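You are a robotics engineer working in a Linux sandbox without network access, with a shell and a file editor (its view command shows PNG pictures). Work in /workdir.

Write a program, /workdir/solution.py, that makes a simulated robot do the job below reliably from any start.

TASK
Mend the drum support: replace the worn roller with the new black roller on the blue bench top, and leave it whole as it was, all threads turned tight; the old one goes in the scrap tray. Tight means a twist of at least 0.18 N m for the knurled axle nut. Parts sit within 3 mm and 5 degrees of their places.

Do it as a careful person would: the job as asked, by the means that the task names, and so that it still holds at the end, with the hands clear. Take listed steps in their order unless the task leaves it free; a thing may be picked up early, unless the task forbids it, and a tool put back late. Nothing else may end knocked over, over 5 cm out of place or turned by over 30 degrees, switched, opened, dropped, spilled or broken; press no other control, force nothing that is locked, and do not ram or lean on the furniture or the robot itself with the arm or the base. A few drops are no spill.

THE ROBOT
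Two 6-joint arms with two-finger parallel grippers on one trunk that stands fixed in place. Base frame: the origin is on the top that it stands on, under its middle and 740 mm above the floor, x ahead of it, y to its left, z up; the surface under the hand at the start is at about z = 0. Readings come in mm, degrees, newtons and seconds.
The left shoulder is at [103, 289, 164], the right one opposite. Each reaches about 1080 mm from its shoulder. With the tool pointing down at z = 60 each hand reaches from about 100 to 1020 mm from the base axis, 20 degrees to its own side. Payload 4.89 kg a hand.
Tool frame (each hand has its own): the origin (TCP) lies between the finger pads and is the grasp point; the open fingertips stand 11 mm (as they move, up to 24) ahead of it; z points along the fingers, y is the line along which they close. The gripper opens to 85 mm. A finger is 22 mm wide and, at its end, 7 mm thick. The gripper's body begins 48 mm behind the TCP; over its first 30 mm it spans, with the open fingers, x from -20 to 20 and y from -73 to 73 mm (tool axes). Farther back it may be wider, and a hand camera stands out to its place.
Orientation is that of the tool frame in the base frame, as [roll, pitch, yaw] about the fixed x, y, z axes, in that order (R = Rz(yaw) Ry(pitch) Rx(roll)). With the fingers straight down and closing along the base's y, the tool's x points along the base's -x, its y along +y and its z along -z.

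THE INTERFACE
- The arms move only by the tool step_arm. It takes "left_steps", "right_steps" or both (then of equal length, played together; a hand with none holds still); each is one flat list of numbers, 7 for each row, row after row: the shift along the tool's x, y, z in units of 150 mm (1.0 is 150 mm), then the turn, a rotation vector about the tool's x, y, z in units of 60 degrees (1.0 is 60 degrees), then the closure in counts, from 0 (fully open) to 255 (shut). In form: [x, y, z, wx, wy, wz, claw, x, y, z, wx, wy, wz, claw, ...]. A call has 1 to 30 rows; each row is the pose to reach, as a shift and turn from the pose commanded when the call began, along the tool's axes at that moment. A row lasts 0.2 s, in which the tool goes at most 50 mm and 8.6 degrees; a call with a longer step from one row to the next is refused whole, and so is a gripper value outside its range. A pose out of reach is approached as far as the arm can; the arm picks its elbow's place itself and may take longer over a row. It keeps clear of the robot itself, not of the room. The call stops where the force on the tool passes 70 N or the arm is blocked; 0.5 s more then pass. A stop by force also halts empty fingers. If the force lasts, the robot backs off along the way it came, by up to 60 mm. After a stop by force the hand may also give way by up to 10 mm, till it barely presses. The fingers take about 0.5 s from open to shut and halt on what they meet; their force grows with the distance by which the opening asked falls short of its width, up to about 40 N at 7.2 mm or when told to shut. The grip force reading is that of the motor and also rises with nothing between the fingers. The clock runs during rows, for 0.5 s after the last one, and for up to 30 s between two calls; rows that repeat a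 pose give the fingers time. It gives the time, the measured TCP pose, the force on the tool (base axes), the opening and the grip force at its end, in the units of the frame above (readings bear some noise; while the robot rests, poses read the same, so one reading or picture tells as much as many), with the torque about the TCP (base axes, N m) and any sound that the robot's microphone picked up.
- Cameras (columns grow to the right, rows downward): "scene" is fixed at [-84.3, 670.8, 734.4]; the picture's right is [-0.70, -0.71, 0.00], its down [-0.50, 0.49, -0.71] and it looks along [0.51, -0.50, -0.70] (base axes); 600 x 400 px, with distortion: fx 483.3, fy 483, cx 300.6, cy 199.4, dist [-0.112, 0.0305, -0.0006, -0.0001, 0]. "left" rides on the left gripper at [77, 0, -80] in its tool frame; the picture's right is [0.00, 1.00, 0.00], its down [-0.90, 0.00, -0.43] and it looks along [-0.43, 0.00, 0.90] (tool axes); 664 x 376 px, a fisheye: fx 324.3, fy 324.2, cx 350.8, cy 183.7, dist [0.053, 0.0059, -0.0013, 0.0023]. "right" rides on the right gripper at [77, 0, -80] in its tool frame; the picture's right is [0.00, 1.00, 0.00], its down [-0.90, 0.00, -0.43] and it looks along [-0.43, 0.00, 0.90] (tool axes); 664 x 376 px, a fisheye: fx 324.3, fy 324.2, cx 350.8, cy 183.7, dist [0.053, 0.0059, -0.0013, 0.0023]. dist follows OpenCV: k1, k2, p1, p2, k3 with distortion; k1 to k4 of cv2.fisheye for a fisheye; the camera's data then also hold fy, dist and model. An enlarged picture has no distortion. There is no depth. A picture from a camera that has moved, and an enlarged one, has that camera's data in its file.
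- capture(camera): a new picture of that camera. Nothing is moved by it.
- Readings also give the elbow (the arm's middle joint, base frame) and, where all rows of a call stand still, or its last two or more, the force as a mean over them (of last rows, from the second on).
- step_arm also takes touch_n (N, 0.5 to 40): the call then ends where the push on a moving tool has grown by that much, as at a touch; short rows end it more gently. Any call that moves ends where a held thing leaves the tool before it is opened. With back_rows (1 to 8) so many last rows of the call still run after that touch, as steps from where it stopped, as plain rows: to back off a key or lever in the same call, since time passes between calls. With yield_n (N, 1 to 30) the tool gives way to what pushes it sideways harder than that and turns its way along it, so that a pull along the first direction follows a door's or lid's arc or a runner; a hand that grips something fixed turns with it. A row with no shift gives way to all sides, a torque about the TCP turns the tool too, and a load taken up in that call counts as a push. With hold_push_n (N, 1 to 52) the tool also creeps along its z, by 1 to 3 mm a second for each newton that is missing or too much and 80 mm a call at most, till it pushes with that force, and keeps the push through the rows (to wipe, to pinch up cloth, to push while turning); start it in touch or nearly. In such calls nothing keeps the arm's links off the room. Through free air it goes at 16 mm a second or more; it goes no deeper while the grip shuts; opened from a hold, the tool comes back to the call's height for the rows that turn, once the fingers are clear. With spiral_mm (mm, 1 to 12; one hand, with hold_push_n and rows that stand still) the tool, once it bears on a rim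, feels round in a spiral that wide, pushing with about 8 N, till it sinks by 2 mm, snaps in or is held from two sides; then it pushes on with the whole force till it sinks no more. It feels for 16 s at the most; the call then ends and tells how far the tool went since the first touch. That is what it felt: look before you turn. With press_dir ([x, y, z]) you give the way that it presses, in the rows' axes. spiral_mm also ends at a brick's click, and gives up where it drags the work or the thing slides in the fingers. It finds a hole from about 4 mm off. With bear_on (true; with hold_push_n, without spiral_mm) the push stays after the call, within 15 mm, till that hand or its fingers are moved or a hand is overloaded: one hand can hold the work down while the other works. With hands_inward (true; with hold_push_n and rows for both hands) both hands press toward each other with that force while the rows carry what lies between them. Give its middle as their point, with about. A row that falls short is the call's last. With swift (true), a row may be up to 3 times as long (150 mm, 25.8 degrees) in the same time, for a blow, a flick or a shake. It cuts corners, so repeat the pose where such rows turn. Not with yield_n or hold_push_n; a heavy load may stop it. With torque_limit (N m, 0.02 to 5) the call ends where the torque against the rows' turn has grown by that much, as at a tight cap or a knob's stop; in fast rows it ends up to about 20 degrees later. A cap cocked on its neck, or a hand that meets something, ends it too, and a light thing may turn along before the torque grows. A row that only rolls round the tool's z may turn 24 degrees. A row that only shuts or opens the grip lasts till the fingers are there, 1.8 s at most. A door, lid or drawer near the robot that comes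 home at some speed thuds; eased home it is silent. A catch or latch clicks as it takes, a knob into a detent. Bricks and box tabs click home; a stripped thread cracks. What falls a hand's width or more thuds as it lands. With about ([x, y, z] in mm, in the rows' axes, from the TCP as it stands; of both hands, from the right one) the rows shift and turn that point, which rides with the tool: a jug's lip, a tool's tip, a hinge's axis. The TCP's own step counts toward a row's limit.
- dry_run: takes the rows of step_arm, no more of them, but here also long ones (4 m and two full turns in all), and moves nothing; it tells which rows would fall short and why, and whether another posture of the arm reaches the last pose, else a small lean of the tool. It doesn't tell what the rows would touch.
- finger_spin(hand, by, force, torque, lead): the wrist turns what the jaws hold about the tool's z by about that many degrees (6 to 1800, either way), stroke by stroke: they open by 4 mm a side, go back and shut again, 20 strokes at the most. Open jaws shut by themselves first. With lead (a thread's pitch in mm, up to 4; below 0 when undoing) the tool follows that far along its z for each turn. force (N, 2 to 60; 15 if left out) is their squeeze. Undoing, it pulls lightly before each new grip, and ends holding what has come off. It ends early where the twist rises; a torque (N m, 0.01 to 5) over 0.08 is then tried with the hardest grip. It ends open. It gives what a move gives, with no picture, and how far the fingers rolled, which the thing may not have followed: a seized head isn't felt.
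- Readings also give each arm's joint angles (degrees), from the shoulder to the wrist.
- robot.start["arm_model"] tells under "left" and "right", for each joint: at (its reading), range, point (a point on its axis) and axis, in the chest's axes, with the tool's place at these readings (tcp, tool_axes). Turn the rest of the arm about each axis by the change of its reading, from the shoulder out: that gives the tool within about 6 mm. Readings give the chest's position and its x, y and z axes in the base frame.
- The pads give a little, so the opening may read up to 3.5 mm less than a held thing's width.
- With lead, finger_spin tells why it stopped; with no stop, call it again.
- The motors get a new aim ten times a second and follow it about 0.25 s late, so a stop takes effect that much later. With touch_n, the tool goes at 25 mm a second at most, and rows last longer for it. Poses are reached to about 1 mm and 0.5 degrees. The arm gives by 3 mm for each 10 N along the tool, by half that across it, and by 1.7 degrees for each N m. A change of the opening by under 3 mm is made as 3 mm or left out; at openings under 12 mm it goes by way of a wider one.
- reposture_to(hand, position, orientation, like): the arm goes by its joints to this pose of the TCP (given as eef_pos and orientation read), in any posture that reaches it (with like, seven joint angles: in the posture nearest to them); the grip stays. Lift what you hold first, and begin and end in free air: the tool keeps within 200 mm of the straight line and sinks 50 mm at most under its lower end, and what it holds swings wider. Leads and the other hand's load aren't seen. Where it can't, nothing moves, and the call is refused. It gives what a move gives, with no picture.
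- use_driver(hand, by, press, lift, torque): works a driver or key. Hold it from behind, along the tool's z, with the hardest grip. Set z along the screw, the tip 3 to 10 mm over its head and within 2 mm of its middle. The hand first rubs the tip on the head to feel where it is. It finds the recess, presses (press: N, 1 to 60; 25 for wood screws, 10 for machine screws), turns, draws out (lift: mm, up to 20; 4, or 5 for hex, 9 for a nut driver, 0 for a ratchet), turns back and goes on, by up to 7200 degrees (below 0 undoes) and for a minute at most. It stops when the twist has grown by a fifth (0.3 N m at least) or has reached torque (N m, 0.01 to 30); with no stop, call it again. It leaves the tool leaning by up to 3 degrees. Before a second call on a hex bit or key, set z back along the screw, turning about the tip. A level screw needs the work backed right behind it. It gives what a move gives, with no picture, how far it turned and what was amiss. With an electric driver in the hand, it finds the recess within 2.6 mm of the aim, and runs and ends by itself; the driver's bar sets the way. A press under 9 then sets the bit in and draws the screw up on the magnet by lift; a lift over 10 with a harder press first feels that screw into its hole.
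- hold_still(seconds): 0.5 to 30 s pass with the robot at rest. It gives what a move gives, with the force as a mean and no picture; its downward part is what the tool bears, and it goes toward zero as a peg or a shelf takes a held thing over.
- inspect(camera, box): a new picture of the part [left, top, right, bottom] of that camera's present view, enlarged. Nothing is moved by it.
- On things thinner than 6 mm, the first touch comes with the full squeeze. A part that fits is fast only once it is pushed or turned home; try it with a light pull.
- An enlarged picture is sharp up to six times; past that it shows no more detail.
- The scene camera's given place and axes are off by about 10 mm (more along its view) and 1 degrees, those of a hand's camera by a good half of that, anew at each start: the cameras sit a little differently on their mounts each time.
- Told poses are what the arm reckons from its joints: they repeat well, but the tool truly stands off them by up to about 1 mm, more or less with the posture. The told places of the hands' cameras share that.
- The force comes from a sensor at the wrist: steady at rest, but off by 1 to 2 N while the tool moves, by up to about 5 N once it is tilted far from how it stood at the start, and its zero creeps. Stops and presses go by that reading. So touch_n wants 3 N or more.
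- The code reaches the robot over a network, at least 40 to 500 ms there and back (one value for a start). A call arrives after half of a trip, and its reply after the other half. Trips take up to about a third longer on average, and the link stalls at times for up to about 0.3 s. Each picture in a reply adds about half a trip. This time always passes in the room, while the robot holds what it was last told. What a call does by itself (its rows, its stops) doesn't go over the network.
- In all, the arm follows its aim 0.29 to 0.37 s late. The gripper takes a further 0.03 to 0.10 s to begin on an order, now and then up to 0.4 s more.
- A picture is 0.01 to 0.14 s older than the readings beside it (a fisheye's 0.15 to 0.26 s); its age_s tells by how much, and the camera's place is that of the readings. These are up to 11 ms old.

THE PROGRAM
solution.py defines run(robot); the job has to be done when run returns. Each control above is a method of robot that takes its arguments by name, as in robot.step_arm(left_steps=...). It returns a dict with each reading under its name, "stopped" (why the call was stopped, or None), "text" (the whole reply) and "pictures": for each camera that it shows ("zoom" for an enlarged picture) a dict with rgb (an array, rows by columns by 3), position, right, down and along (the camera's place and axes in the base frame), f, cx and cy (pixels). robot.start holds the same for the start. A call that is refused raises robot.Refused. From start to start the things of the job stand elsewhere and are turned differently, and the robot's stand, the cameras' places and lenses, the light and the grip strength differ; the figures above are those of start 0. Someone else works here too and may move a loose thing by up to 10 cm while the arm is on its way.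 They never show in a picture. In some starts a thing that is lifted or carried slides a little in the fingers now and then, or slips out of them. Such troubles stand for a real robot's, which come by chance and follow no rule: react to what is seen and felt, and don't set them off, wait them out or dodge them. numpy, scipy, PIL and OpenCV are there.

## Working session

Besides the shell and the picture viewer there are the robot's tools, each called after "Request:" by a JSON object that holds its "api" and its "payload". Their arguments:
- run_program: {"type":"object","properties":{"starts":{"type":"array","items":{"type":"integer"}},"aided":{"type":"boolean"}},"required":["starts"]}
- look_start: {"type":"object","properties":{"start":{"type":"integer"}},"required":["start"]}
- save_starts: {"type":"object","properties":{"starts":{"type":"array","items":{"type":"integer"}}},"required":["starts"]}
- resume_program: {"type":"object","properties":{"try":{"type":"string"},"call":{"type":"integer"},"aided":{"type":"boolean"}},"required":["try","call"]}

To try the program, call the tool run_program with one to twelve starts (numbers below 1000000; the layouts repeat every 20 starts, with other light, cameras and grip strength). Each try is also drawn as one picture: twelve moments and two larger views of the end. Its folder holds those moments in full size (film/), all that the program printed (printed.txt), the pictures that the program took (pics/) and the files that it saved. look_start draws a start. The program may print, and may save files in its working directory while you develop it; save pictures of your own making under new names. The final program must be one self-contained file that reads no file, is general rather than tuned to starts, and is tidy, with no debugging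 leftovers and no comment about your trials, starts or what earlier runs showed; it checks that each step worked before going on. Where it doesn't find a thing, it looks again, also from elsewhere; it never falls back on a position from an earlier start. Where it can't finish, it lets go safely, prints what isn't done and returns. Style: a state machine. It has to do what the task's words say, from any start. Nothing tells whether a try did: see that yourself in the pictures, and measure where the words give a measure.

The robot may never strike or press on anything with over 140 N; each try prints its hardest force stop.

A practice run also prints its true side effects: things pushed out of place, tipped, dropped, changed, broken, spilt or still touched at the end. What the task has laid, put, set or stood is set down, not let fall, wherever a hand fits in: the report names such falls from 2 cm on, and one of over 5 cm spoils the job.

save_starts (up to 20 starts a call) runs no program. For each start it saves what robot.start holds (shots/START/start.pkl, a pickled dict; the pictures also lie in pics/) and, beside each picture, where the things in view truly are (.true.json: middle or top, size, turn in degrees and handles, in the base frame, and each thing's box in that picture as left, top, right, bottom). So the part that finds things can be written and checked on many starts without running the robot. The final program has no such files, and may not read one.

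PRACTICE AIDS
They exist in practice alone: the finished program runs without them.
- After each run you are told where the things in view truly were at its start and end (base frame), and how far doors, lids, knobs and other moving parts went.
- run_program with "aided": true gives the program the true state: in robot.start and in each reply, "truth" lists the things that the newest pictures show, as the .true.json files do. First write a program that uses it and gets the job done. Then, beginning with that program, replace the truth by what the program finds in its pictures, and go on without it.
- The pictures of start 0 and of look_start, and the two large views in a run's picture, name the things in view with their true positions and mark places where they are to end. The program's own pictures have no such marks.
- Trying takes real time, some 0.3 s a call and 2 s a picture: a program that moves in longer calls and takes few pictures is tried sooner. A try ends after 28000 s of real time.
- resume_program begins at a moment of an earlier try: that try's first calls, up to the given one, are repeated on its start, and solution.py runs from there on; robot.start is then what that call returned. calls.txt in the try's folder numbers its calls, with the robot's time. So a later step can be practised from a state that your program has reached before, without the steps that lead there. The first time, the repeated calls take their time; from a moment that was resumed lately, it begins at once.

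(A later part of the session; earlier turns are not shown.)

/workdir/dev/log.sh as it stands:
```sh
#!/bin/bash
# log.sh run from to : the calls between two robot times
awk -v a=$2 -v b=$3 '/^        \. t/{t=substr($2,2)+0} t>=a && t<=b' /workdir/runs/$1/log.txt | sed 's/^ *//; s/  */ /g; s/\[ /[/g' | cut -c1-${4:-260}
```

Request:
{"api": "run_program", "payload": {"starts": [100,101,102,103,104,105,106,107,108,109,110,111]}}

```text
start 100: the program ran to its end; ended at 475 s after 278 calls; force stops 0; side effects: none; picture: runs/023_start100/film.png
truly, at the start (base frame, mm): black roller middle [327.0, 314.0, 13.0], turned -157.0 degrees; keeper ring middle [252.0, 150.0, 48.0], turned -90.0 degrees; black roller middle [252.0, -10.0, 29.0], turned -90.0 degrees; keeper ring middle [252.0, -10.0, 48.0], turned -90.0 degrees; knurled axle nut middle [252.0, 150.0, 60.0], turned -90.0 degrees; fluff cap middle [252.0, 150.0, 79.0], turned -90.0 degrees; knurled axle nut middle [252.0, -10.0, 60.0], turned -90.0 degrees; fluff cap middle [252.0, -10.0, 79.0], turned -90.0 degrees; worn roller middle [252.0, 150.0, 29.0], turned -90.0 degrees; leaflet middle [510.0, 182.0, 133.0], turned -89.0 degrees; drum support bracket middle [254.0, 70.0, 40.0], turned -90.0 degrees
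truly, at the end (base frame, mm): black roller middle [250.0, 151.0, 29.0], turned -157.0 degrees; keeper ring middle [250.0, 151.0, 48.0], turned -80.0 degrees; black roller middle [252.0, -9.0, 29.0], turned -90.0 degrees; keeper ring middle [252.0, -9.0, 48.0], turned -90.0 degrees; knurled axle nut middle [251.0, 151.0, 60.0], turned -94.0 degrees; fluff cap middle [251.0, 151.0, 79.0], turned -83.0 degrees; knurled axle nut middle [252.0, -9.0, 60.0], turned -90.0 degrees; fluff cap middle [252.0, -9.0, 79.0], turned -90.0 degrees; worn roller middle [161.0, -220.0, 17.0], turned 96.0 degrees; drum scrap top [158.0, -222.0, 4.0], turned -60.0 degrees; drum support bracket middle [253.0, 71.0, 40.0], turned -90.0 degrees; leaflet middle [510.0, 182.0, 133.0], turned -89.0 degrees
worn roller: it slipped out of the fingers.
The drum support is mended.

start 101: the program ran to its end; ended at 542 s after 326 calls; force stops 0; side effects: none; picture: runs/023_start101/film.png
truly, at the start (base frame, mm): black roller middle [228.0, 384.0, 13.0], turned -165.0 degrees; keeper ring middle [252.0, 150.0, 48.0], turned -90.0 degrees; black roller middle [252.0, -10.0, 29.0], turned -90.0 degrees; keeper ring middle [252.0, -10.0, 48.0], turned -90.0 degrees; knurled axle nut middle [252.0, 150.0, 60.0], turned -90.0 degrees; fluff cap middle [252.0, 150.0, 79.0], turned -90.0 degrees; knurled axle nut middle [252.0, -10.0, 60.0], turned -90.0 degrees; fluff cap middle [252.0, -10.0, 79.0], turned -90.0 degrees; worn roller middle [252.0, 150.0, 29.0], turned -90.0 degrees; drum scrap top [349.0, -211.0, 4.0], turned -62.0 degrees; leaflet middle [456.0, 131.0, 133.0], turned -75.0 degrees; scrap tray middle [349.0, -211.0, 14.0], turned -62.0 degrees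; drum support bracket middle [254.0, 70.0, 40.0], turned -90.0 degrees
truly, at the end (base frame, mm): black roller middle [249.0, 151.0, 29.0], turned -118.0 degrees; keeper ring middle [250.0, 150.0, 48.0], turned -87.0 degrees; black roller middle [252.0, -10.0, 29.0], turned -89.0 degrees; keeper ring middle [252.0, -10.0, 48.0], turned -89.0 degrees; knurled axle nut middle [250.0, 150.0, 60.0], turned -99.0 degrees; fluff cap middle [250.0, 150.0, 79.0], turned -90.0 degrees; knurled axle nut middle [252.0, -10.0, 60.0], turned -89.0 degrees; fluff cap middle [252.0, -10.0, 79.0], turned -89.0 degrees; worn roller middle [348.0, -210.0, 17.0], turned -83.0 degrees; drum scrap top [349.0, -211.0, 4.0], turned -62.0 degrees; drum support bracket middle [253.0, 70.0, 40.0], turned -89.0 degrees; leaflet middle [456.0, 131.0, 133.0], turned -75.0 degrees; scrap tray middle [349.0, -211.0, 14.0], turned -62.0 degrees
new roller: it slipped out of the fingers.
keeper ring: it slipped out of the fingers.
The drum support is mended.

start 102: the program ran to its end; ended at 415 s after 235 calls; force stops 0; side effects: none; picture: runs/023_start102/film.png
truly, at the start (base frame, mm): black roller middle [370.0, 249.0, 13.0], turned 89.0 degrees; keeper ring middle [352.0, 50.0, 48.0], turned -90.0 degrees; black roller middle [352.0, -110.0, 29.0], turned -90.0 degrees; keeper ring middle [352.0, -110.0, 48.0], turned -90.0 degrees; knurled axle nut middle [352.0, 50.0, 60.0], turned -90.0 degrees; fluff cap middle [352.0, 50.0, 79.0], turned -90.0 degrees; knurled axle nut middle [352.0, -110.0, 60.0], turned -90.0 degrees; fluff cap middle [352.0, -110.0, 79.0], turned -90.0 degrees; worn roller middle [352.0, 50.0, 29.0], turned -90.0 degrees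; drum scrap top [226.0, -297.0, 4.0], turned -94.0 degrees; leaflet middle [596.0, -108.0, 133.0], turned -89.0 degrees; drum support bracket middle [354.0, -30.0, 40.0], turned -90.0 degrees; scrap tray middle [226.0, -297.0, 14.0], turned -94.0 degrees
truly, at the end (base frame, mm): black roller middle [349.0, 51.0, 29.0], turned 89.0 degrees; keeper ring middle [350.0, 50.0, 48.0], turned -89.0 degrees; black roller middle [352.0, -109.0, 29.0], turned -89.0 degrees; keeper ring middle [351.0, -109.0, 48.0], turned -89.0 degrees; knurled axle nut middle [350.0, 50.0, 60.0], turned -96.0 degrees; fluff cap middle [350.0, 50.0, 79.0], turned -89.0 degrees; knurled axle nut middle [351.0, -109.0, 60.0], turned -89.0 degrees; fluff cap middle [351.0, -109.0, 79.0], turned -89.0 degrees; worn roller middle [225.0, -292.0, 17.0], turned -89.0 degrees; drum scrap top [226.0, -297.0, 4.0], turned -94.0 degrees; drum support bracket middle [353.0, -29.0, 40.0], turned -89.0 degrees; leaflet middle [596.0, -108.0, 133.0], turned -89.0 degrees; scrap tray middle [226.0, -297.0, 14.0], turned -94.0 degrees
The drum support is mended.

start 103: the program ran to its end; ended at 448 s after 234 calls; force stops 0; side effects: none; picture: runs/023_start103/film.png
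truly, at the start (base frame, mm): black roller middle [172.0, 27.0, 13.0], turned 10.0 degrees; keeper ring middle [302.0, 50.0, 48.0], turned -90.0 degrees; black roller middle [302.0, -110.0, 29.0], turned -90.0 degrees; keeper ring middle [302.0, -110.0, 48.0], turned -90.0 degrees; knurled axle nut middle [302.0, 50.0, 60.0], turned -90.0 degrees; fluff cap middle [302.0, 50.0, 79.0], turned -90.0 degrees; knurled axle nut middle [302.0, -110.0, 60.0], turned -90.0 degrees; fluff cap middle [302.0, -110.0, 79.0], turned -90.0 degrees; worn roller middle [302.0, 50.0, 29.0], turned -90.0 degrees; drum scrap top [433.0, -287.0, 4.0], turned -64.0 degrees; leaflet middle [473.0, 71.0, 133.0], turned -92.0 degrees; drum support bracket middle [304.0, -30.0, 40.0], turned -90.0 degrees; scrap tray middle [433.0, -287.0, 14.0], turned -64.0 degrees
truly, at the end (base frame, mm): black roller middle [300.0, 50.0, 29.0], turned 11.0 degrees; keeper ring middle [300.0, 50.0, 48.0], turned -89.0 degrees; black roller middle [302.0, -110.0, 29.0], turned -90.0 degrees; keeper ring middle [302.0, -110.0, 48.0], turned -89.0 degrees; knurled axle nut middle [300.0, 50.0, 60.0], turned -89.0 degrees; fluff cap middle [300.0, 50.0, 79.0], turned -90.0 degrees; knurled axle nut middle [302.0, -110.0, 60.0], turned -89.0 degrees; fluff cap middle [302.0, -110.0, 79.0], turned -89.0 degrees; worn roller middle [431.0, -283.0, 17.0], turned -86.0 degrees; drum scrap top [433.0, -287.0, 4.0], turned -65.0 degrees; leaflet middle [473.0, 71.0, 133.0], turned -92.0 degrees; drum support bracket middle [303.0, -30.0, 40.0], turned -89.0 degrees; scrap tray middle [433.0, -287.0, 14.0], turned -65.0 degrees
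The drum support is mended.

start 104: the program ran to its end; ended at 451 s after 254 calls; force stops 0; side effects: none; picture: runs/023_start104/film.png
truly, at the start (base frame, mm): black roller middle [208.0, 282.0, 13.0], turned 150.0 degrees; keeper ring middle [252.0, 150.0, 48.0], turned -90.0 degrees; black roller middle [252.0, -10.0, 29.0], turned -90.0 degrees; keeper ring middle [252.0, -10.0, 48.0], turned -90.0 degrees; knurled axle nut middle [252.0, 150.0, 60.0], turned -90.0 degrees; fluff cap middle [252.0, 150.0, 79.0], turned -90.0 degrees; knurled axle nut middle [252.0, -10.0, 60.0], turned -90.0 degrees; fluff cap middle [252.0, -10.0, 79.0], turned -90.0 degrees; worn roller middle [252.0, 150.0, 29.0], turned -90.0 degrees; drum scrap top [343.0, -217.0, 4.0], turned -51.0 degrees; leaflet middle [459.0, 121.0, 133.0], turned -89.0 degrees; scrap tray middle [343.0, -217.0, 14.0], turned -51.0 degrees
truly, at the end (base frame, mm): black roller middle [248.0, 151.0, 29.0], turned -165.0 degrees; keeper ring middle [248.0, 151.0, 48.0], turned -88.0 degrees; black roller middle [251.0, -9.0, 29.0], turned -89.0 degrees; keeper ring middle [251.0, -9.0, 48.0], turned -89.0 degrees; knurled axle nut middle [249.0, 151.0, 60.0], turned -95.0 degrees; fluff cap middle [249.0, 151.0, 79.0], turned -89.0 degrees; knurled axle nut middle [251.0, -9.0, 60.0], turned -89.0 degrees; fluff cap middle [251.0, -9.0, 79.0], turned -89.0 degrees; worn roller middle [341.0, -216.0, 17.0], turned -70.0 degrees; drum scrap top [343.0, -217.0, 4.0], turned -51.0 degrees; drum support bracket middle [252.0, 71.0, 40.0], turned -89.0 degrees; leaflet middle [459.0, 121.0, 133.0], turned -89.0 degrees
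The drum support is mended.

start 105: the program ran to its end; ended at 506 s after 234 calls; force stops 0; side effects: none; picture: runs/023_start105/film.png
truly, at the start (base frame, mm): black roller middle [295.0, 327.0, 13.0], turned -31.0 degrees; keeper ring middle [352.0, 100.0, 48.0], turned -90.0 degrees; black roller middle [352.0, -60.0, 29.0], turned -90.0 degrees; keeper ring middle [352.0, -60.0, 48.0], turned -90.0 degrees; knurled axle nut middle [352.0, 100.0, 60.0], turned -90.0 degrees; fluff cap middle [352.0, 100.0, 79.0], turned -90.0 degrees; knurled axle nut middle [352.0, -60.0, 60.0], turned -90.0 degrees; fluff cap middle [352.0, -60.0, 79.0], turned -90.0 degrees; worn roller middle [352.0, 100.0, 29.0], turned -90.0 degrees; drum scrap top [340.0, -250.0, 4.0], turned -60.0 degrees; leaflet middle [595.0, 7.0, 133.0], turned -90.0 degrees; scrap tray middle [340.0, -250.0, 14.0], turned -60.0 degrees; drum support bracket middle [354.0, 20.0, 40.0], turned -90.0 degrees
truly, at the end (base frame, mm): black roller middle [350.0, 100.0, 29.0], turned -32.0 degrees; keeper ring middle [350.0, 100.0, 48.0], turned -90.0 degrees; black roller middle [352.0, -60.0, 29.0], turned -90.0 degrees; keeper ring middle [352.0, -60.0, 48.0], turned -90.0 degrees; knurled axle nut middle [351.0, 100.0, 60.0], turned -97.0 degrees; fluff cap middle [351.0, 100.0, 79.0], turned -90.0 degrees; knurled axle nut middle [352.0, -60.0, 60.0], turned -90.0 degrees; fluff cap middle [352.0, -60.0, 79.0], turned -90.0 degrees; worn roller middle [336.0, -248.0, 17.0], turned -89.0 degrees; drum scrap top [340.0, -250.0, 4.0], turned -60.0 degrees; drum support bracket middle [353.0, 20.0, 40.0], turned -90.0 degrees; leaflet middle [595.0, 7.0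, 133.0], turned -90.0 degrees; scrap tray middle [340.0, -250.0, 14.0], turned -60.0 degrees
The drum support is mended.

start 106: the program ran to its end; ended at 475 s after 270 calls; force stops 0; side effects: none; picture: runs/023_start106/film.png
truly, at the start (base frame, mm): black roller middle [251.0, -32.0, 13.0], turned -117.0 degrees; keeper ring middle [352.0, 100.0, 48.0], turned -90.0 degrees; black roller middle [352.0, -60.0, 29.0], turned -90.0 degrees; keeper ring middle [352.0, -60.0, 48.0], turned -90.0 degrees; knurled axle nut middle [352.0, 100.0, 60.0], turned -90.0 degrees; fluff cap middle [352.0, 100.0, 79.0], turned -90.0 degrees; knurled axle nut middle [352.0, -60.0, 60.0], turned -90.0 degrees; fluff cap middle [352.0, -60.0, 79.0], turned -90.0 degrees; worn roller middle [352.0, 100.0, 29.0], turned -90.0 degrees; drum scrap top [442.0, -280.0, 4.0], turned -83.0 degrees; leaflet middle [609.0, 108.0, 133.0], turned -87.0 degrees; scrap tray middle [442.0, -280.0, 14.0], turned -83.0 degrees; drum support bracket middle [354.0, 20.0, 40.0], turned -90.0 degrees
truly, at the end (base frame, mm): black roller middle [351.0, 100.0, 29.0], turned -121.0 degrees; keeper ring middle [351.0, 99.0, 48.0], turned -90.0 degrees; black roller middle [352.0, -60.0, 29.0], turned -90.0 degrees; keeper ring middle [352.0, -60.0, 48.0], turned -90.0 degrees; knurled axle nut middle [351.0, 100.0, 60.0], turned -96.0 degrees; fluff cap middle [351.0, 100.0, 79.0], turned -90.0 degrees; knurled axle nut middle [352.0, -60.0, 60.0], turned -90.0 degrees; fluff cap middle [352.0, -60.0, 79.0], turned -90.0 degrees; worn roller middle [440.0, -276.0, 17.0], turned -95.0 degrees; drum scrap top [442.0, -280.0, 4.0], turned -83.0 degrees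; drum support bracket middle [353.0, 20.0, 40.0], turned -90.0 degrees; leaflet middle [609.0, 108.0, 133.0], turned -87.0 degrees
The drum support is mended.

start 107: the program ran to its end; ended at 473 s after 235 calls; force stops 0; side effects: none; picture: runs/023_start107/film.png
truly, at the start (base frame, mm): black roller middle [283.0, 141.0, 13.0], turned 24.0 degrees; keeper ring middle [252.0, 0.0, 48.0], turned -90.0 degrees; black roller middle [252.0, -160.0, 29.0], turned -90.0 degrees; keeper ring middle [252.0, -160.0, 48.0], turned -90.0 degrees; knurled axle nut middle [252.0, 0.0, 60.0], turned -90.0 degrees; fluff cap middle [252.0, 0.0, 79.0], turned -90.0 degrees; knurled axle nut middle [252.0, -160.0, 60.0], turned -90.0 degrees; fluff cap middle [252.0, -160.0, 79.0], turned -90.0 degrees; worn roller middle [252.0, 0.0, 29.0], turned -90.0 degrees; drum scrap top [235.0, -360.0, 4.0], turned -78.0 degrees; leaflet middle [498.0, 16.0, 133.0], turned -78.0 degrees; drum support bracket middle [254.0, -80.0, 40.0], turned -90.0 degrees; scrap tray middle [235.0, -360.0, 14.0], turned -78.0 degrees
truly, at the end (base frame, mm): black roller middle [250.0, 1.0, 29.0], turned 24.0 degrees; keeper ring middle [250.0, 1.0, 48.0], turned -89.0 degrees; black roller middle [252.0, -159.0, 29.0], turned -89.0 degrees; keeper ring middle [252.0, -159.0, 48.0], turned -89.0 degrees; knurled axle nut middle [250.0, 1.0, 60.0], turned -76.0 degrees; fluff cap middle [250.0, 1.0, 79.0], turned -90.0 degrees; knurled axle nut middle [252.0, -159.0, 60.0], turned -89.0 degrees; fluff cap middle [252.0, -159.0, 79.0], turned -89.0 degrees; worn roller middle [232.0, -356.0, 17.0], turned -90.0 degrees; drum scrap top [235.0, -360.0,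 4.0], turned -78.0 degrees; drum support bracket middle [253.0, -79.0, 40.0], turned -89.0 degrees; leaflet middle [498.0, 16.0, 133.0], turned -78.0 degrees; scrap tray middle [235.0, -360.0, 14.0], turned -78.0 degrees
The drum support is mended.

start 108: the program ran to its end; ended at 439 s after 238 calls; force stops 0; side effects: none; picture: runs/023_start108/film.png
truly, at the start (base frame, mm): black roller middle [363.0, 242.0, 13.0], turned -100.0 degrees; keeper ring middle [352.0, 50.0, 48.0], turned -90.0 degrees; black roller middle [352.0, -110.0, 29.0], turned -90.0 degrees; keeper ring middle [352.0, -110.0, 48.0], turned -90.0 degrees; knurled axle nut middle [352.0, 50.0, 60.0], turned -90.0 degrees; fluff cap middle [352.0, 50.0, 79.0], turned -90.0 degrees; knurled axle nut middle [352.0, -110.0, 60.0], turned -90.0 degrees; fluff cap middle [352.0, -110.0, 79.0], turned -90.0 degrees; worn roller middle [352.0, 50.0, 29.0], turned -90.0 degrees; drum scrap top [316.0, -273.0, 4.0], turned -78.0 degrees; leaflet middle [615.0, -6.0, 133.0], turned -90.0 degrees; drum support bracket middle [354.0, -30.0, 40.0], turned -90.0 degrees
truly, at the end (base frame, mm): black roller middle [348.0, 51.0, 29.0], turned -100.0 degrees; keeper ring middle [349.0, 50.0, 48.0], turned -89.0 degrees; black roller middle [351.0, -109.0, 29.0], turned -89.0 degrees; keeper ring middle [351.0, -109.0, 48.0], turned -89.0 degrees; knurled axle nut middle [349.0, 51.0, 60.0], turned -94.0 degrees; fluff cap middle [349.0, 51.0, 79.0], turned -92.0 degrees; knurled axle nut middle [351.0, -109.0, 60.0], turned -89.0 degrees; fluff cap middle [351.0, -109.0, 79.0], turned -89.0 degrees; worn roller middle [313.0, -272.0, 17.0], turned -90.0 degrees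; drum scrap top [316.0, -273.0, 4.0], turned -78.0 degrees; drum support bracket middle [352.0, -29.0, 40.0], turned -89.0 degrees; leaflet middle [615.0, -6.0, 133.0], turned -90.0 degrees; scrap tray middle [316.0, -273.0, 14.0], turned -78.0 degrees
The drum support is mended.

start 109: the program ran to its end; ended at 482 s after 298 calls; force stops 0; side effects: none; picture: runs/023_start109/film.png
truly, at the start (base frame, mm): black roller middle [260.0, 253.0, 13.0], turned 59.0 degrees; keeper ring middle [252.0, 100.0, 48.0], turned -90.0 degrees; black roller middle [252.0, -60.0, 29.0], turned -90.0 degrees; keeper ring middle [252.0, -60.0, 48.0], turned -90.0 degrees; knurled axle nut middle [252.0, 100.0, 60.0], turned -90.0 degrees; fluff cap middle [252.0, 100.0, 79.0], turned -90.0 degrees; knurled axle nut middle [252.0, -60.0, 60.0], turned -90.0 degrees; fluff cap middle [252.0, -60.0, 79.0], turned -90.0 degrees; worn roller middle [252.0, 100.0, 29.0], turned -90.0 degrees; drum scrap top [321.0, -290.0, 4.0], turned -125.0 degrees; leaflet middle [439.0, 89.0, 133.0], turned -92.0 degrees; scrap tray middle [321.0, -290.0, 14.0], turned -125.0 degrees; drum support bracket middle [254.0, 20.0, 40.0], turned -90.0 degrees
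truly, at the end (base frame, mm): black roller middle [249.0, 100.0, 29.0], turned 58.0 degrees; keeper ring middle [249.0, 101.0, 48.0], turned -82.0 degrees; black roller middle [251.0, -59.0, 29.0], turned -89.0 degrees; keeper ring middle [251.0, -59.0, 48.0], turned -89.0 degrees; knurled axle nut middle [249.0, 101.0, 60.0], turned -93.0 degrees; fluff cap middle [249.0, 101.0, 79.0], turned -89.0 degrees; knurled axle nut middle [251.0, -59.0, 60.0], turned -89.0 degrees; fluff cap middle [251.0, -59.0, 79.0], turned -89.0 degrees; worn roller middle [319.0, -288.0, 17.0], turned -105.0 degrees; drum scrap top [321.0, -291.0, 4.0], turned -125.0 degrees; leaflet middle [439.0, 89.0, 133.0], turned -92.0 degrees; drum support bracket middle [252.0, 21.0, 40.0], turned -89.0 degrees
knurled nut: the fingers did not find it.
The drum support is mended.

start 110: the program ran to its end; ended at 496 s after 302 calls; force stops 0; side effects: none; picture: runs/023_start110/film.png
truly, at the start (base frame, mm): black roller middle [201.0, 124.0, 13.0], turned 75.0 degrees; keeper ring middle [352.0, 50.0, 48.0], turned -90.0 degrees; black roller middle [352.0, -110.0, 29.0], turned -90.0 degrees; keeper ring middle [352.0, -110.0, 48.0], turned -90.0 degrees; knurled axle nut middle [352.0, 50.0, 60.0], turned -90.0 degrees; fluff cap middle [352.0, 50.0, 79.0], turned -90.0 degrees; knurled axle nut middle [352.0, -110.0, 60.0], turned -90.0 degrees; fluff cap middle [352.0, -110.0, 79.0], turned -90.0 degrees; worn roller middle [352.0, 50.0, 29.0], turned -90.0 degrees; drum scrap top [355.0, -335.0, 4.0], turned -107.0 degrees; leaflet middle [584.0, 33.0, 133.0], turned -86.0 degrees; scrap tray middle [355.0, -335.0, 14.0], turned -107.0 degrees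; drum support bracket middle [354.0, -30.0, 40.0], turned -90.0 degrees
truly, at the end (base frame, mm): black roller middle [350.0, 51.0, 29.0], turned 78.0 degrees; keeper ring middle [350.0, 50.0, 48.0], turned -89.0 degrees; black roller middle [352.0, -109.0, 29.0], turned -89.0 degrees; keeper ring middle [352.0, -109.0, 48.0], turned -89.0 degrees; knurled axle nut middle [350.0, 51.0, 60.0], turned -96.0 degrees; fluff cap middle [350.0, 51.0, 79.0], turned -89.0 degrees; knurled axle nut middle [352.0, -109.0, 60.0], turned -89.0 degrees; fluff cap middle [352.0, -109.0, 79.0], turned -89.0 degrees; worn roller middle [352.0, -332.0, 17.0], turned -89.0 degrees; drum scrap top [355.0, -335.0, 4.0], turned -107.0 degrees; drum support bracket middle [353.0, -29.0, 40.0], turned -89.0 degrees; leaflet middle [584.0, 33.0, 133.0], turned -86.0 degrees
new roller: the fingers did not find it.
knurled nut: it slipped out of the fingers.
The drum support is mended.

start 111: the program ran to its end; ended at 503 s after 280 calls; force stops 0; side effects: none; picture: runs/023_start111/film.png
truly, at the start (base frame, mm): black roller middle [177.0, 206.0, 13.0], turned 68.0 degrees; keeper ring middle [352.0, 150.0, 48.0], turned -90.0 degrees; black roller middle [352.0, -10.0, 29.0], turned -90.0 degrees; keeper ring middle [352.0, -10.0, 48.0], turned -90.0 degrees; knurled axle nut middle [352.0, 150.0, 60.0], turned -90.0 degrees; fluff cap middle [352.0, 150.0, 79.0], turned -90.0 degrees; knurled axle nut middle [352.0, -10.0, 60.0], turned -90.0 degrees; fluff cap middle [352.0, -10.0, 79.0], turned -90.0 degrees; worn roller middle [352.0, 150.0, 29.0], turned -90.0 degrees; drum scrap top [386.0, -199.0, 4.0], turned -81.0 degrees;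 leaflet middle [554.0, 183.0, 133.0], turned -104.0 degrees; scrap tray middle [386.0, -199.0, 14.0], turned -81.0 degrees; drum support bracket middle [354.0, 70.0, 40.0], turned -90.0 degrees
truly, at the end (base frame, mm): black roller middle [350.0, 151.0, 29.0], turned 69.0 degrees; keeper ring middle [350.0, 150.0, 48.0], turned -90.0 degrees; black roller middle [352.0, -9.0, 29.0], turned -90.0 degrees; keeper ring middle [352.0, -9.0, 48.0], turned -90.0 degrees; knurled axle nut middle [350.0, 151.0, 60.0], turned -98.0 degrees; fluff cap middle [350.0, 151.0, 79.0], turned -89.0 degrees; knurled axle nut middle [352.0, -9.0, 60.0], turned -90.0 degrees; fluff cap middle [352.0, -9.0, 79.0], turned -90.0 degrees; worn roller middle [380.0, -192.0, 17.0], turned -89.0 degrees; drum scrap top [386.0, -199.0, 4.0], turned -81.0 degrees; drum support bracket middle [353.0, 71.0, 40.0], turned -90.0 degrees; leaflet middle [554.0, 183.0, 133.0], turned -104.0 degrees; scrap tray middle [386.0, -199.0, 14.0], turned -81.0 degrees
The drum support is mended.
```

View /workdir/runs/023_start104/film.png

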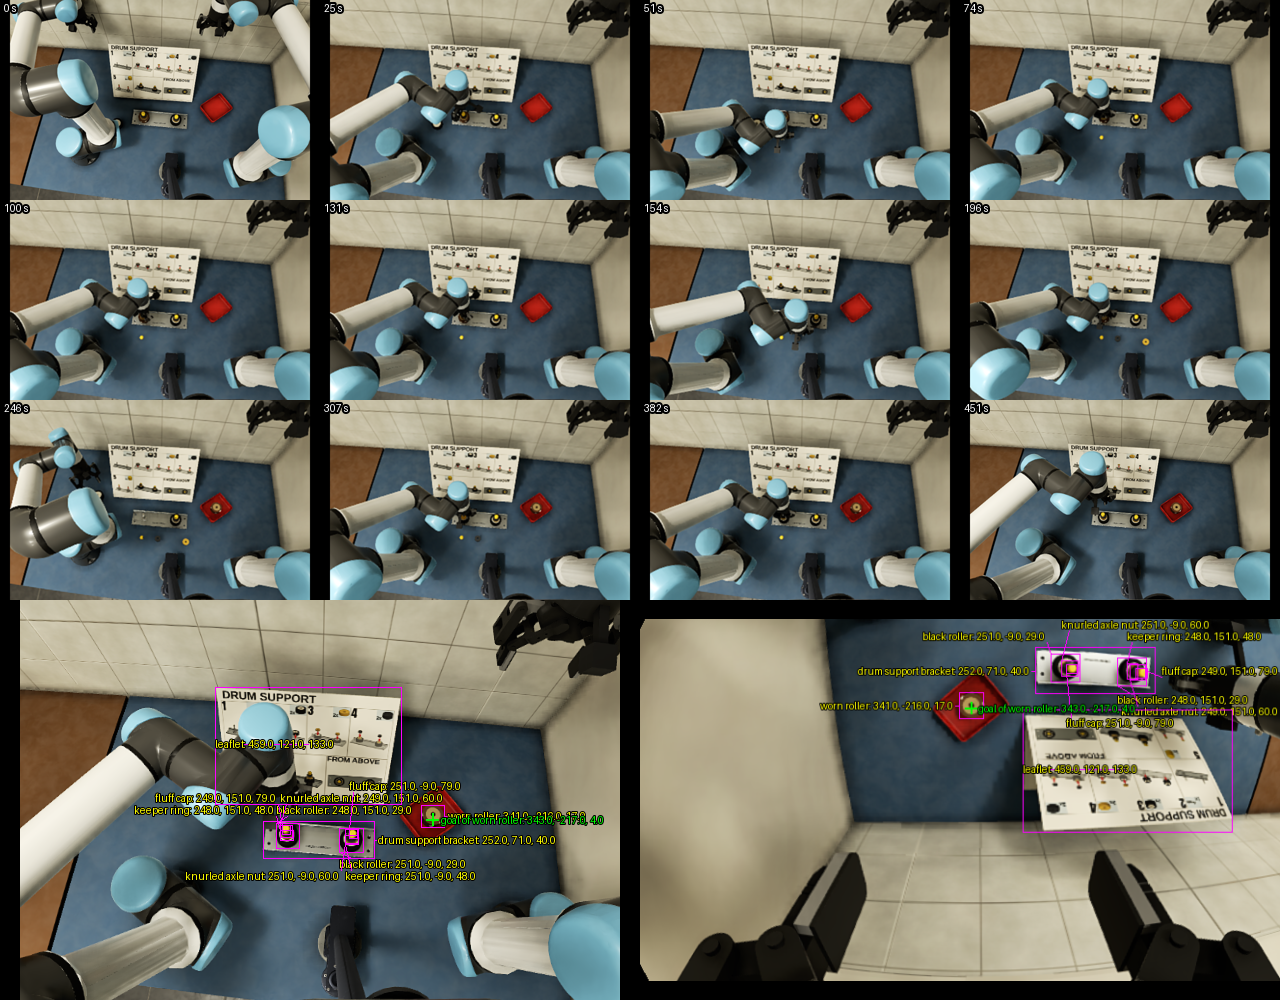

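```bash
cd /workdir; ls runs/023_start104 runs/023_start104/film; grep -E "^    plate|^    ==|# picture ." runs/020_start84/log.txt | cut -c1-220 | head -90; ls shots | head -30; cat shots/4/pics/*scene*.true.json 2>/dev/null | head -c 3000
```

```text
runs/023_start104:
calls.txt
film
film.png
pics
printed.txt
solution.py

runs/023_start104/film:
00_0s.png
01_25s.png
02_51s.png
03_74s.png
04_100s.png
05_131s.png
06_154s.png
07_196s.png
08_246s.png
09_307s.png
10_382s.png
11_451s.png
    == prepare None 0.0
    == survey None 3.1
        # picture black roller [208.0, 282.0, 13.0] y150 t0; keeper ring [252.0, 150.0, 48.0] y-90 t0; black roller [252.0, -10.0, 29.0] y-90 t0; keeper ring [252.0, -10.0, 48.0] y-90 t0; knurled axle nut [252.0, 150.0, 
        # picture scrap tray [343.0, -217.0, 14.0] y-51 t0
    == calibrate None 11.4
    == choose None 27.7
    == take_off fluff cap 27.7
    plate [252.29 149.74  -0.25] 1.0
    == lift_off fluff cap 35.6
    == choose fluff cap 40.1
    == park fluff cap 40.1
    == choose fluff cap 54.7
    == unscrew knurled nut 54.7
        # picture fluff cap [152.0, 151.0, 9.0] y-89 t0
    plate [252.13 149.91  -0.24] 1.0
    == recover knurled nut 142.8
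    == survey knurled nut 147.2
        # picture keeper ring [277.0, 134.0, 48.0] y-87 t0; black roller [285.0, -25.0, 29.0] y-88 t0; keeper ring [286.0, -26.0, 48.0] y-87 t0; knurled axle nut [277.0, 134.0, 67.0] y126 t0; knurled axle nut [286.0, -25
    == choose knurled nut 152.8
    == unscrew knurled nut 152.8
    plate [277.32 134.33   2.85] 1.0
    == lift_off knurled nut 170.8
    == choose knurled nut 175.5
    == park knurled nut 175.5
    == choose knurled nut 192.7
    == take_off keeper ring 192.7
        # picture knurled axle nut [179.0, 89.0, 8.0] y-38 t0
    plate [277.46 134.17   2.84] 1.0
    == lift_off keeper ring 200.8
    == choose keeper ring 206.5
    == park keeper ring 206.5
    == choose keeper ring 221.0
    == take_off worn roller 221.0
        # picture keeper ring [292.0, 255.0, 5.0] y-90 t0; knurled axle nut [286.0, -26.0, 60.0] y-87 t0; fluff cap [286.0, -26.0, 79.0] y-87 t0
    plate [277.02 133.78   2.88] 1.0
    == lift_off worn roller 231.0
    == choose worn roller 237.8
    == scrap worn roller 237.8
        # picture worn roller [339.0, -216.0, 127.0] y-69 t1
        # picture worn roller [340.0, -216.0, 17.0] y-69 t0
    == choose None 253.8
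    == pick_up new roller 253.8
    == choose new roller 269.4
    == park new roller 269.4
    == choose new roller 284.7
    == pick_up new roller 284.7
        # picture black roller [164.0, 9.0, 13.0] y150 t0
    == choose new roller 298.1
    == put_on new roller 298.1
        # picture black roller [277.0, 134.0, 126.0] y152 t0
    plate [277.31 134.09   2.83] 1.0
    == put_on new roller 319.8
        # picture black roller [278.0, 134.0, 123.0] y149 t0
    plate [277.34 133.96   2.83] 1.0
    == let_go new roller 334.8
    == check new roller 338.8
        # picture black roller [277.0, 134.0, 29.0] y149 t0
    plate [277.09 133.78   2.83] 1.0
    == choose new roller 340.1
    == pick_up keeper ring 340.1
    == recover keeper ring 351.5
    == survey keeper ring 358.5
        # picture keeper ring [198.0, 246.0, 5.0] y-110 t0
    == choose keeper ring 364.0
    == search keeper ring 364.0
    == choose keeper ring 381.6
    == pick_up keeper ring 381.6
    == choose keeper ring 399.1
    == park keeper ring 399.1
    == choose keeper ring 413.1
    == pick_up keeper ring 413.1
        # picture keeper ring [291.0, 253.0, 5.0] y-95 t0
    == choose keeper ring 426.0
    == put_on keeper ring 426.0
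        # picture keeper ring [278.0, 132.0, 119.0] y-93 t0
    plate [277.27 133.99   2.83] 1.0
    == let_go keeper ring 437.8
    == check keeper ring 441.5
        # picture keeper ring [277.0, 134.0, 48.0] y-93 t0
    plate [277.1  134.02   2.85] 1.0
    == choose keeper ring 442.8
    == pick_up knurled nut 442.8
    == choose knurled nut 455.9
    == put_on knurled nut 455.9
        # picture knurled axle nut [278.0, 134.0, 122.0] y-36 t2
    plate [277.24 134.11   2.77] 1.0
    == let_go knurled nut 464.7
    == check knurled nut 468.5
    == choose knurled nut 468.5
    == screw_on knurled nut 468.5
0
1
10
11
12
13
14
15
16
17
18
19
2
3
4
5
6
7
8
9
{"time_s": 0.0, "things": [{"name": "black roller", "centre": [208.0, 282.0, 13.0], "size": [56.0, 56.0, 26.0], "yaw": 150.0, "tilt": 0, "foot_top_z": [0.0, 26.0], "box": [196, 212, 213, 235]}, {"name": "keeper ring", "centre": [252.0, 150.0, 48.0], "size": [32.0, 32.0, 9.0], "yaw": -90.0, "tilt": 0, "foot_top_z": [44.0, 53.0], "box": [245, 205, 258, 213]}, {"name": "black roller", "centre": [252.0, -10.0, 29.0], "size": [56.0, 56.0, 26.0], "yaw": -90.0, "tilt": 0, "foot_top_z": [16.0, 42.0], "box": [302, 204, 324, 228]}, {"name": "keeper ring", "centre": [252.0, -10.0, 48.0], "size": [32.0, 32.0, 9.0], "yaw": -90.0, "tilt": 0, "foot_top_z": [44.0, 53.0], "box": [307, 210, 320, 219]}, {"name": "knurled axle nut", "centre": [252.0, 150.0, 60.0], "size": [30.0, 30.0, 15.0], "yaw": -90.0, "tilt": 0, "foot_top_z": [52.0, 67.0], "box": [245, 199, 257, 211]}, {"name": "fluff cap", "centre": [252.0, 150.0, 79.0], "size": [18.0, 18.0, 17.0], "yaw": -90.0, "tilt": 0, "foot_top_z": [71.0, 88.0], "box": [246, 198, 254, 207]}, {"name": "knurled axle nut", "centre": [252.0, -10.0, 60.0], "size": [30.0, 30.0, 15.0], "yaw": -90.0, "tilt":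 0, "foot_top_z": [52.0, 67.0], "box": [308, 205, 320, 217]}, {"name": "fluff cap", "centre": [252.0, -10.0, 79.0], "size": [18.0, 18.0, 17.0], "yaw": -90.0, "tilt": 0, "foot_top_z": [71.0, 88.0], "box": [310, 203, 318, 212]}, {"name": "worn roller", "centre": [252.0, 150.0, 29.0], "size": [56.0, 56.0, 26.0], "yaw": -90.0, "tilt": 0, "foot_top_z": [16.0, 42.0], "box": [242, 198, 263, 221]}, {"name": "drum scrap", "top": [343.0, -217.0, 4.0], "size": [134.0, 104.0], "yaw": -51.0}, {"name": "leaflet", "centre": [459.0, 121.0, 133.0], "size": [420.0, 193.0, 265.0], "yaw": -89.0, "tilt": 0, "foot_top_z": [0.0, 265.0], "box": [182, 66, 359, 184]}, {"name": "scrap tray", "centre": [343.0, -217.0, 14.0], "size": [140.0, 110.0, 28.0], "yaw": -51.0, "tilt": 0, "foot_top_z": [0.0, 28.0], "box": [359, 168, 420, 222]}, {"name": "drum support bracket", "centre": [254.0, 70.0, 40.0], "size": [280.0, 74.0, 79.0], "yaw": -90.0, "tilt": 0, "foot_top_z": [0.0, 80.0], "box": [229, 197, 336, 234]}]}
```

```bash
cd /workdir; for r in runs/020_start*; do echo $r; awk '/^    == /{s=$2" "$4} /^    plate/{gsub(/[\[\]]/,""); if(!x0){x0=$2;y0=$3}; printf "%s:%.1f,%.1f ", substr(s,1,3) substr(s,index(s," ")+1,3), $2-x0, $3-y0} END{print ""}' $r/log.txt; done; bash dev/log.sh 020_start84 55 148 230 | head -60
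```

```text
runs/020_start41
takcap:0.0,0.0 unsnut:-0.2,0.0 takrin:-0.6,0.4 takrol:-0.7,0.2 putrol:-0.8,0.2 cherol:-1.0,0.5 putrin:-0.7,0.3 cherin:-0.7,0.3 putnut:-0.8,0.4 scrnut:-1.1,0.4 chenut:-1.6,0.6 putcap:-1.8,0.4 checap:-2.0,0.2 
runs/020_start44
takcap:0.0,0.0 unsnut:0.3,-0.3 takrin:-0.2,0.1 takrol:-0.2,0.2 putrol:-0.2,0.1 cherol:-0.2,0.1 putrin:-0.1,-0.1 cherin:-0.1,0.1 putnut:-0.2,-0.1 scrnut:-0.7,0.4 chenut:-1.4,0.6 putcap:-1.4,0.3 checap:-1.2,0.6 
runs/020_start47
takcap:0.0,0.0 unsnut:-0.2,0.0 takrin:-1.1,0.3 takrol:-1.4,0.6 putrol:-1.2,0.6 cherol:-1.0,0.3 putrin:-1.0,0.4 cherin:-1.1,0.5 putnut:-1.1,0.5 scrnut:-2.2,0.6 chenut:-2.4,0.8 putcap:-2.4,0.8 checap:-2.3,0.5 
runs/020_start83
takcap:0.0,0.0 unsnut:-0.1,0.3 takrin:-1.1,-0.1 takrol:-1.0,0.4 putrol:-1.0,0.2 putrol:-0.9,0.4 putrol:-0.9,0.4 putrol:-1.2,0.2 putrol:-1.1,0.3 putrol:-1.0,0.5 putrol:-1.0,0.3 putrol:-1.0,0.3 putrol:-1.2,0.1 putrol:-1.0,0.5 cherol:-1.0,0.1 searin:-1.0,0.5 putrin:-1.2,0.2 cherin:-0.9,0.2 putnut:-1.2,0.1 scrnut:-0.8,0.1 chenut:-0.5,0.9 putcap:-0.4,0.9 checap:-0.7,1.0 
runs/020_start84
takcap:0.0,0.0 unsnut:-0.2,0.2 unsnut:25.0,-15.4 takrin:25.2,-15.6 takrol:24.7,-16.0 putrol:25.0,-15.7 putrol:25.0,-15.8 cherol:24.8,-16.0 putrin:25.0,-15.8 cherin:24.8,-15.7 putnut:25.0,-15.6 scrnut:23.9,-15.5 chenut:23.8,-15.5 putcap:24.0,-15.0 checap:24.2,-15.3 
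runs/020_start86
takcap:0.0,0.0 unsnut:-0.1,0.0 takrin:-0.9,0.1 takrol:-0.9,0.1 putrol:-0.7,0.2 cherol:-1.1,0.4 putrin:-1.4,0.4 cherin:-0.9,0.2 putnut:-1.1,0.2 scrnut:-1.1,0.2 chenut:-0.9,0.4 putcap:-1.0,0.5 checap:-1.1,0.6 
runs/020_start88
takcap:0.0,0.0 unsnut:-0.0,0.1 takrin:-0.9,-0.0 takrol:-0.8,0.3 putrol:-0.8,-0.0 cherol:-1.1,0.3 putrin:-1.1,0.3 cherin:-1.0,0.2 putnut:-0.9,0.5 scrnut:-1.1,0.6 chenut:-1.7,0.8 putcap:-1.5,1.3 checap:-1.6,1.2 
runs/020_start89
takcap:0.0,0.0 unsnut:0.4,0.2 takrin:-0.1,0.4 takrol:-0.5,0.3 putrol:-0.3,0.4 cherol:-0.4,0.2 putrin:-0.2,0.2 cherin:-0.4,0.3 putnut:-0.4,0.1 scrnut:-0.4,0.4 chenut:-1.7,0.3 putcap:-1.3,0.6 checap:-1.4,0.6 
runs/020_start90
takcap:0.0,0.0 unsnut:-0.1,0.1 takrin:-1.0,0.1 takrol:-1.0,0.2 putrol:-0.8,0.2 cherol:-1.3,0.4 putrin:-1.1,0.2 cherin:-0.9,0.2 putnut:-1.0,0.2 scrnut:-1.6,0.2 chenut:-1.8,0.5 putcap:-1.9,0.6 checap:-2.0,0.6 
runs/020_start91
takcap:0.0,0.0 unsnut:-0.1,0.2 takrin:-0.6,0.0 takrol:-0.5,0.3 putrol:-0.6,0.1 cherol:-0.5,0.2 putrin:-0.7,0.2 cherin:-0.7,0.2 putnut:-0.5,0.1 scrnut:-0.8,0.2 chenut:-1.6,0.3 putcap:-1.9,-0.0 checap:-1.9,0.1 
runs/020_start95
takcap:0.0,0.0 unsnut:-0.1,-0.2 takrin:-0.7,0.1 takrol:-0.7,0.4 putrol:-0.7,0.3 cherol:-0.8,0.3 putrin:-0.7,0.1 cherin:-0.6,0.2 putnut:-0.7,0.4 scrnut:-1.0,0.3 chenut:-1.7,0.8 putcap:-1.9,0.9 checap:-2.1,0.6 
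runs/020_start97
takcap:0.0,0.0 unsnut:0.0,0.3 takrin:-1.2,0.2 takrol:-1.2,0.4 putrol:-1.2,0.3 cherol:-1.1,0.4 putrin:-1.1,0.4 cherin:-1.1,0.6 putnut:-1.2,0.5 scrnut:-1.4,0.7 chenut:-2.5,0.9 putcap:-2.5,0.9 checap:-2.9,0.9 
. t56.4 n4 p[252.9 149.4 140.1] o[-180. -0.1 -179.9] F[-0.8 0.1 0.4] T[-0.04 -0.12 0. ] g43.9 j31 
# picture fluff cap [152.0, 151.0, 9.0] y-89 t0
plate [252.13 149.91 -0.24] 1.0
on axle knurled nut [0.09 0. -0.17] 0.85
. t59.3 n9 p[252.8 149.1 139.9] o[-179.9 0.1 -15.8] F[-0.8 -0.1 -0.3] T[0.01 -0.11 -0.01] g43.9 j-165 
. t62.4 n3 {'touch_n': 5} p[252.2 150.1 87.6] o[-179.9 0.1 -15.7] F[0.3 0.2 1.8] T[-0.04 0.05 0. ] g43.9 j-165 
. t63.7 n2 {'touch_n': 5} p[251.1 149.9 78.2] o[-179.9 0.1 -15.7] F[-0.3 0.3 1. ] T[-0.04 -0.05 0. ] g43.9 j-165 
. t64.9 n1 p[251.1 150.1 78.3] o[-179.8 0.1 -15.7] F[-0.3 1.3 1.3] T[0.02 -0.01 0.01] g28.8 j-165 
. t68.7 n15 p[251.2 150.3 79.8] o[-179.7 0.2 -45.7] F[-2.3 1.8 1.4] T[0.16 -0.17 -0.02] g28.8 j165 
. t69.9 n1 p[251.4 149.8 79.7] o[-179.9 -0.2 -45.6] F[0.3 0.4 0.4] T[-0.05 0.04 0. ] g43.2 j165 
. t73.7 n15 p[251.7 149.4 79.2] o[180. 0.1 -16. ] F[0.4 1.1 0.8] T[-0.18 0.06 0.01] g43.2 j-165 
. t75.5 n1 p[251.5 150. 79.3] o[-179.9 0.1 -16. ] F[-0.2 0.4 0.7] T[-0.03 -0.05 -0.02] g28.8 j-165 
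. t79.2 n15 p[251.6 150. 80.3] o[-179.8 0.1 -45.9] F[-0.6 -0.4 1. ] T[0.03 -0.02 -0.04] g28.8 j165 
. t80.4 n1 p[251.6 150. 80.3] o[-179.8 0.1 -45.9] F[0.1 -0.4 0.9] T[0.06 0.03 -0.01] g43.2 j165 
. t84.2 n15 p[251.4 149.7 80.7] o[179.9 0.1 -15.9] F[0.4 0.2 0.5] T[-0.02 0.06 -0.01] g43.2 j-165 
. t86.0 n1 p[251.3 149.8 81.2] o[179.9 0.1 -15.9] F[0. 2. 1.] T[0. 0.01 -0.01] g28.8 j-165 
. t89.8 n15 p[251.6 149.9 82.2] o[-179.9 0.1 -45.6] F[-0.6 0.3 0.4] T[-0.06 -0.05 -0.04] g28.8 j165 
. t91.0 n1 p[251.6 149.9 82.2] o[-180. 0.1 -45.6] F[-0.4 0.3 0.4] T[-0.05 -0.04 -0.01] g43.9 j165 
. t94.8 n15 p[251.4 149.5 81.8] o[-179.9 0.2 -15.9] F[-0.3 0. 0.2] T[-0.01 -0.02 0. ] g43.9 j-165 
. t95.9 n1 p[251.4 149.7 81.9] o[-179.9 0.2 -15.8] F[-0.4 0.1 0.5] T[-0.05 0.04 0.01] g28.8 j-165 
. t99.7 n15 p[251.4 150. 82.8] o[-179.8 0.1 -45.5] F[-1.7 3.1 1.2] T[0. -0.09 -0.03] g28.8 j166 
. t100.9 n1 p[251.6 149.7 82.9] o[-179.7 0.1 -45.9] F[0.1 -0.3 0.3] T[0.02 0.03 0. ] g43.2 j165 
. t104.7 n15 p[252.1 149.9 83.1] o[-179.8 0.1 -15.7] F[0.3 0.7 0.6] T[-0.11 0.05 0. ] g43.2 j-165 
. t105.9 n1 p[252. 149.8 83.2] o[-179.9 0.1 -15.6] F[-1. -0.4 0.8] T[-0.05 -0.04 0.01] g28.8 j-165 
. t109.7 n15 p[251.8 149.7 83.9] o[-179.8 -0.2 -46. ] F[0.2 1.4 0.7] T[-0.07 -0.02 -0.04] g28.8 j165 
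. t110.9 n1 p[251.8 149.6 83.9] o[-179.8 -0.2 -46.1] F[-0.4 0.6 0.2] T[-0.09 -0.04 -0.01] g43.2 j165 
. t114.6 n15 p[251.5 149.4 83.6] o[180. 0.1 -16. ] F[-0.1 0.3 0.2] T[-0.06 -0.02 0.01] g43.2 j-165 
. t115.9 n1 p[251.7 150. 83.7] o[-179.9 0.1 -15.8] F[0.2 0.2 0.5] T[0.04 -0.01 0.01] g28.8 j-165 
. t119.7 n15 p[251.6 149.9 84.8] o[-179.8 0. -46. ] F[0. 1. 0.5] T[-0.06 -0.02 -0.03] g28.8 j165 
. t120.8 n1 p[251.7 150. 84.8] o[179.8 0.2 -46. ] F[0. 0.5 0.3] T[-0.09 0. 0. ] g43.9 j165 
. t124.6 n15 p[252. 150. 84.5] o[-179.8 0.1 -15.9] F[-0.5 0.6 0.7] T[-0.1 -0.06 -0.01] g43.9 j-165 
. t126.4 n1 p[251.5 149.8 84.7] o[-179.9 0.1 -15.9] F[-0.2 -2.1 0.5] T[-0.1 0.03 0. ] g28.8 j-165 
. t130.3 n15 p[253. 149.2 86.8] o[179.9 -0.5 -45.3] F[2.9 -3.3 1.2] T[-0.13 -0.13 0. ] g28.8 j165 
. t132.4 n6 {'touch_n': 3} p[252.6 149.3 90.7] o[-180. -0.3 -45.3] F[0.1 0.4 -0.1] T[-0.08 0.02 -0.01] g28.8 j165 stopped in row 6 (left hand): TOUCH 
. t133.6 n2 p[252.8 149.1 87.4] o[180. -0.4 -45.4] F[0.7 0.1 0.6] T[-0.1 0.02 0.01] g28.8 j165 
. t134.8 n1 p[252.8 149.1 87.3] o[180. -0.4 -45.4] F[0.2 0.6 0.7] T[-0.1 0.03 0.01] g43.9 j165 
. t138.6 n15 p[252.9 148.9 87. ] o[179.7 -0.3 -15.5] F[-0.2 0.4 0.3] T[-0.06 -0.03 0. ] g43.9 j-165 
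. t139.7 n1 p[252.5 149.6 86.8] o[179.9 -0.2 -15.4] F[-1.2 3.2 2.1] T[0.04 -0.01 -0.01] g28.8 j-165 
. t142.8 n15 p[252. 149.2 87.3] o[-179.7 0.1 -177.7] F[-1.1 1.2 0.4] T[0.02 0.03 0. ] g0.0 j33 stopped in row 10 (left hand): the held thing left the tool; the commanded pose is now the measured one 
knurled nut: it slipped out of the fingers.
== recover knurled nut 142.8
. t144.2 n1 p[252.1 149. 87.4] o[-179.7 0.1 -177.7] F[-0.1 -0.4 0.4] T[0.04 0. -0.01] g43.6 j33 
. t147.2 n3 {'touch_n': 10} p[251.5 149.2 140.1] o[-179.7 0.1 -177.7] F[0.2 0.6 0. ] T[-0.11 0.04 -0.01] g43.6 j33 
== survey knurled nut 147.2
```

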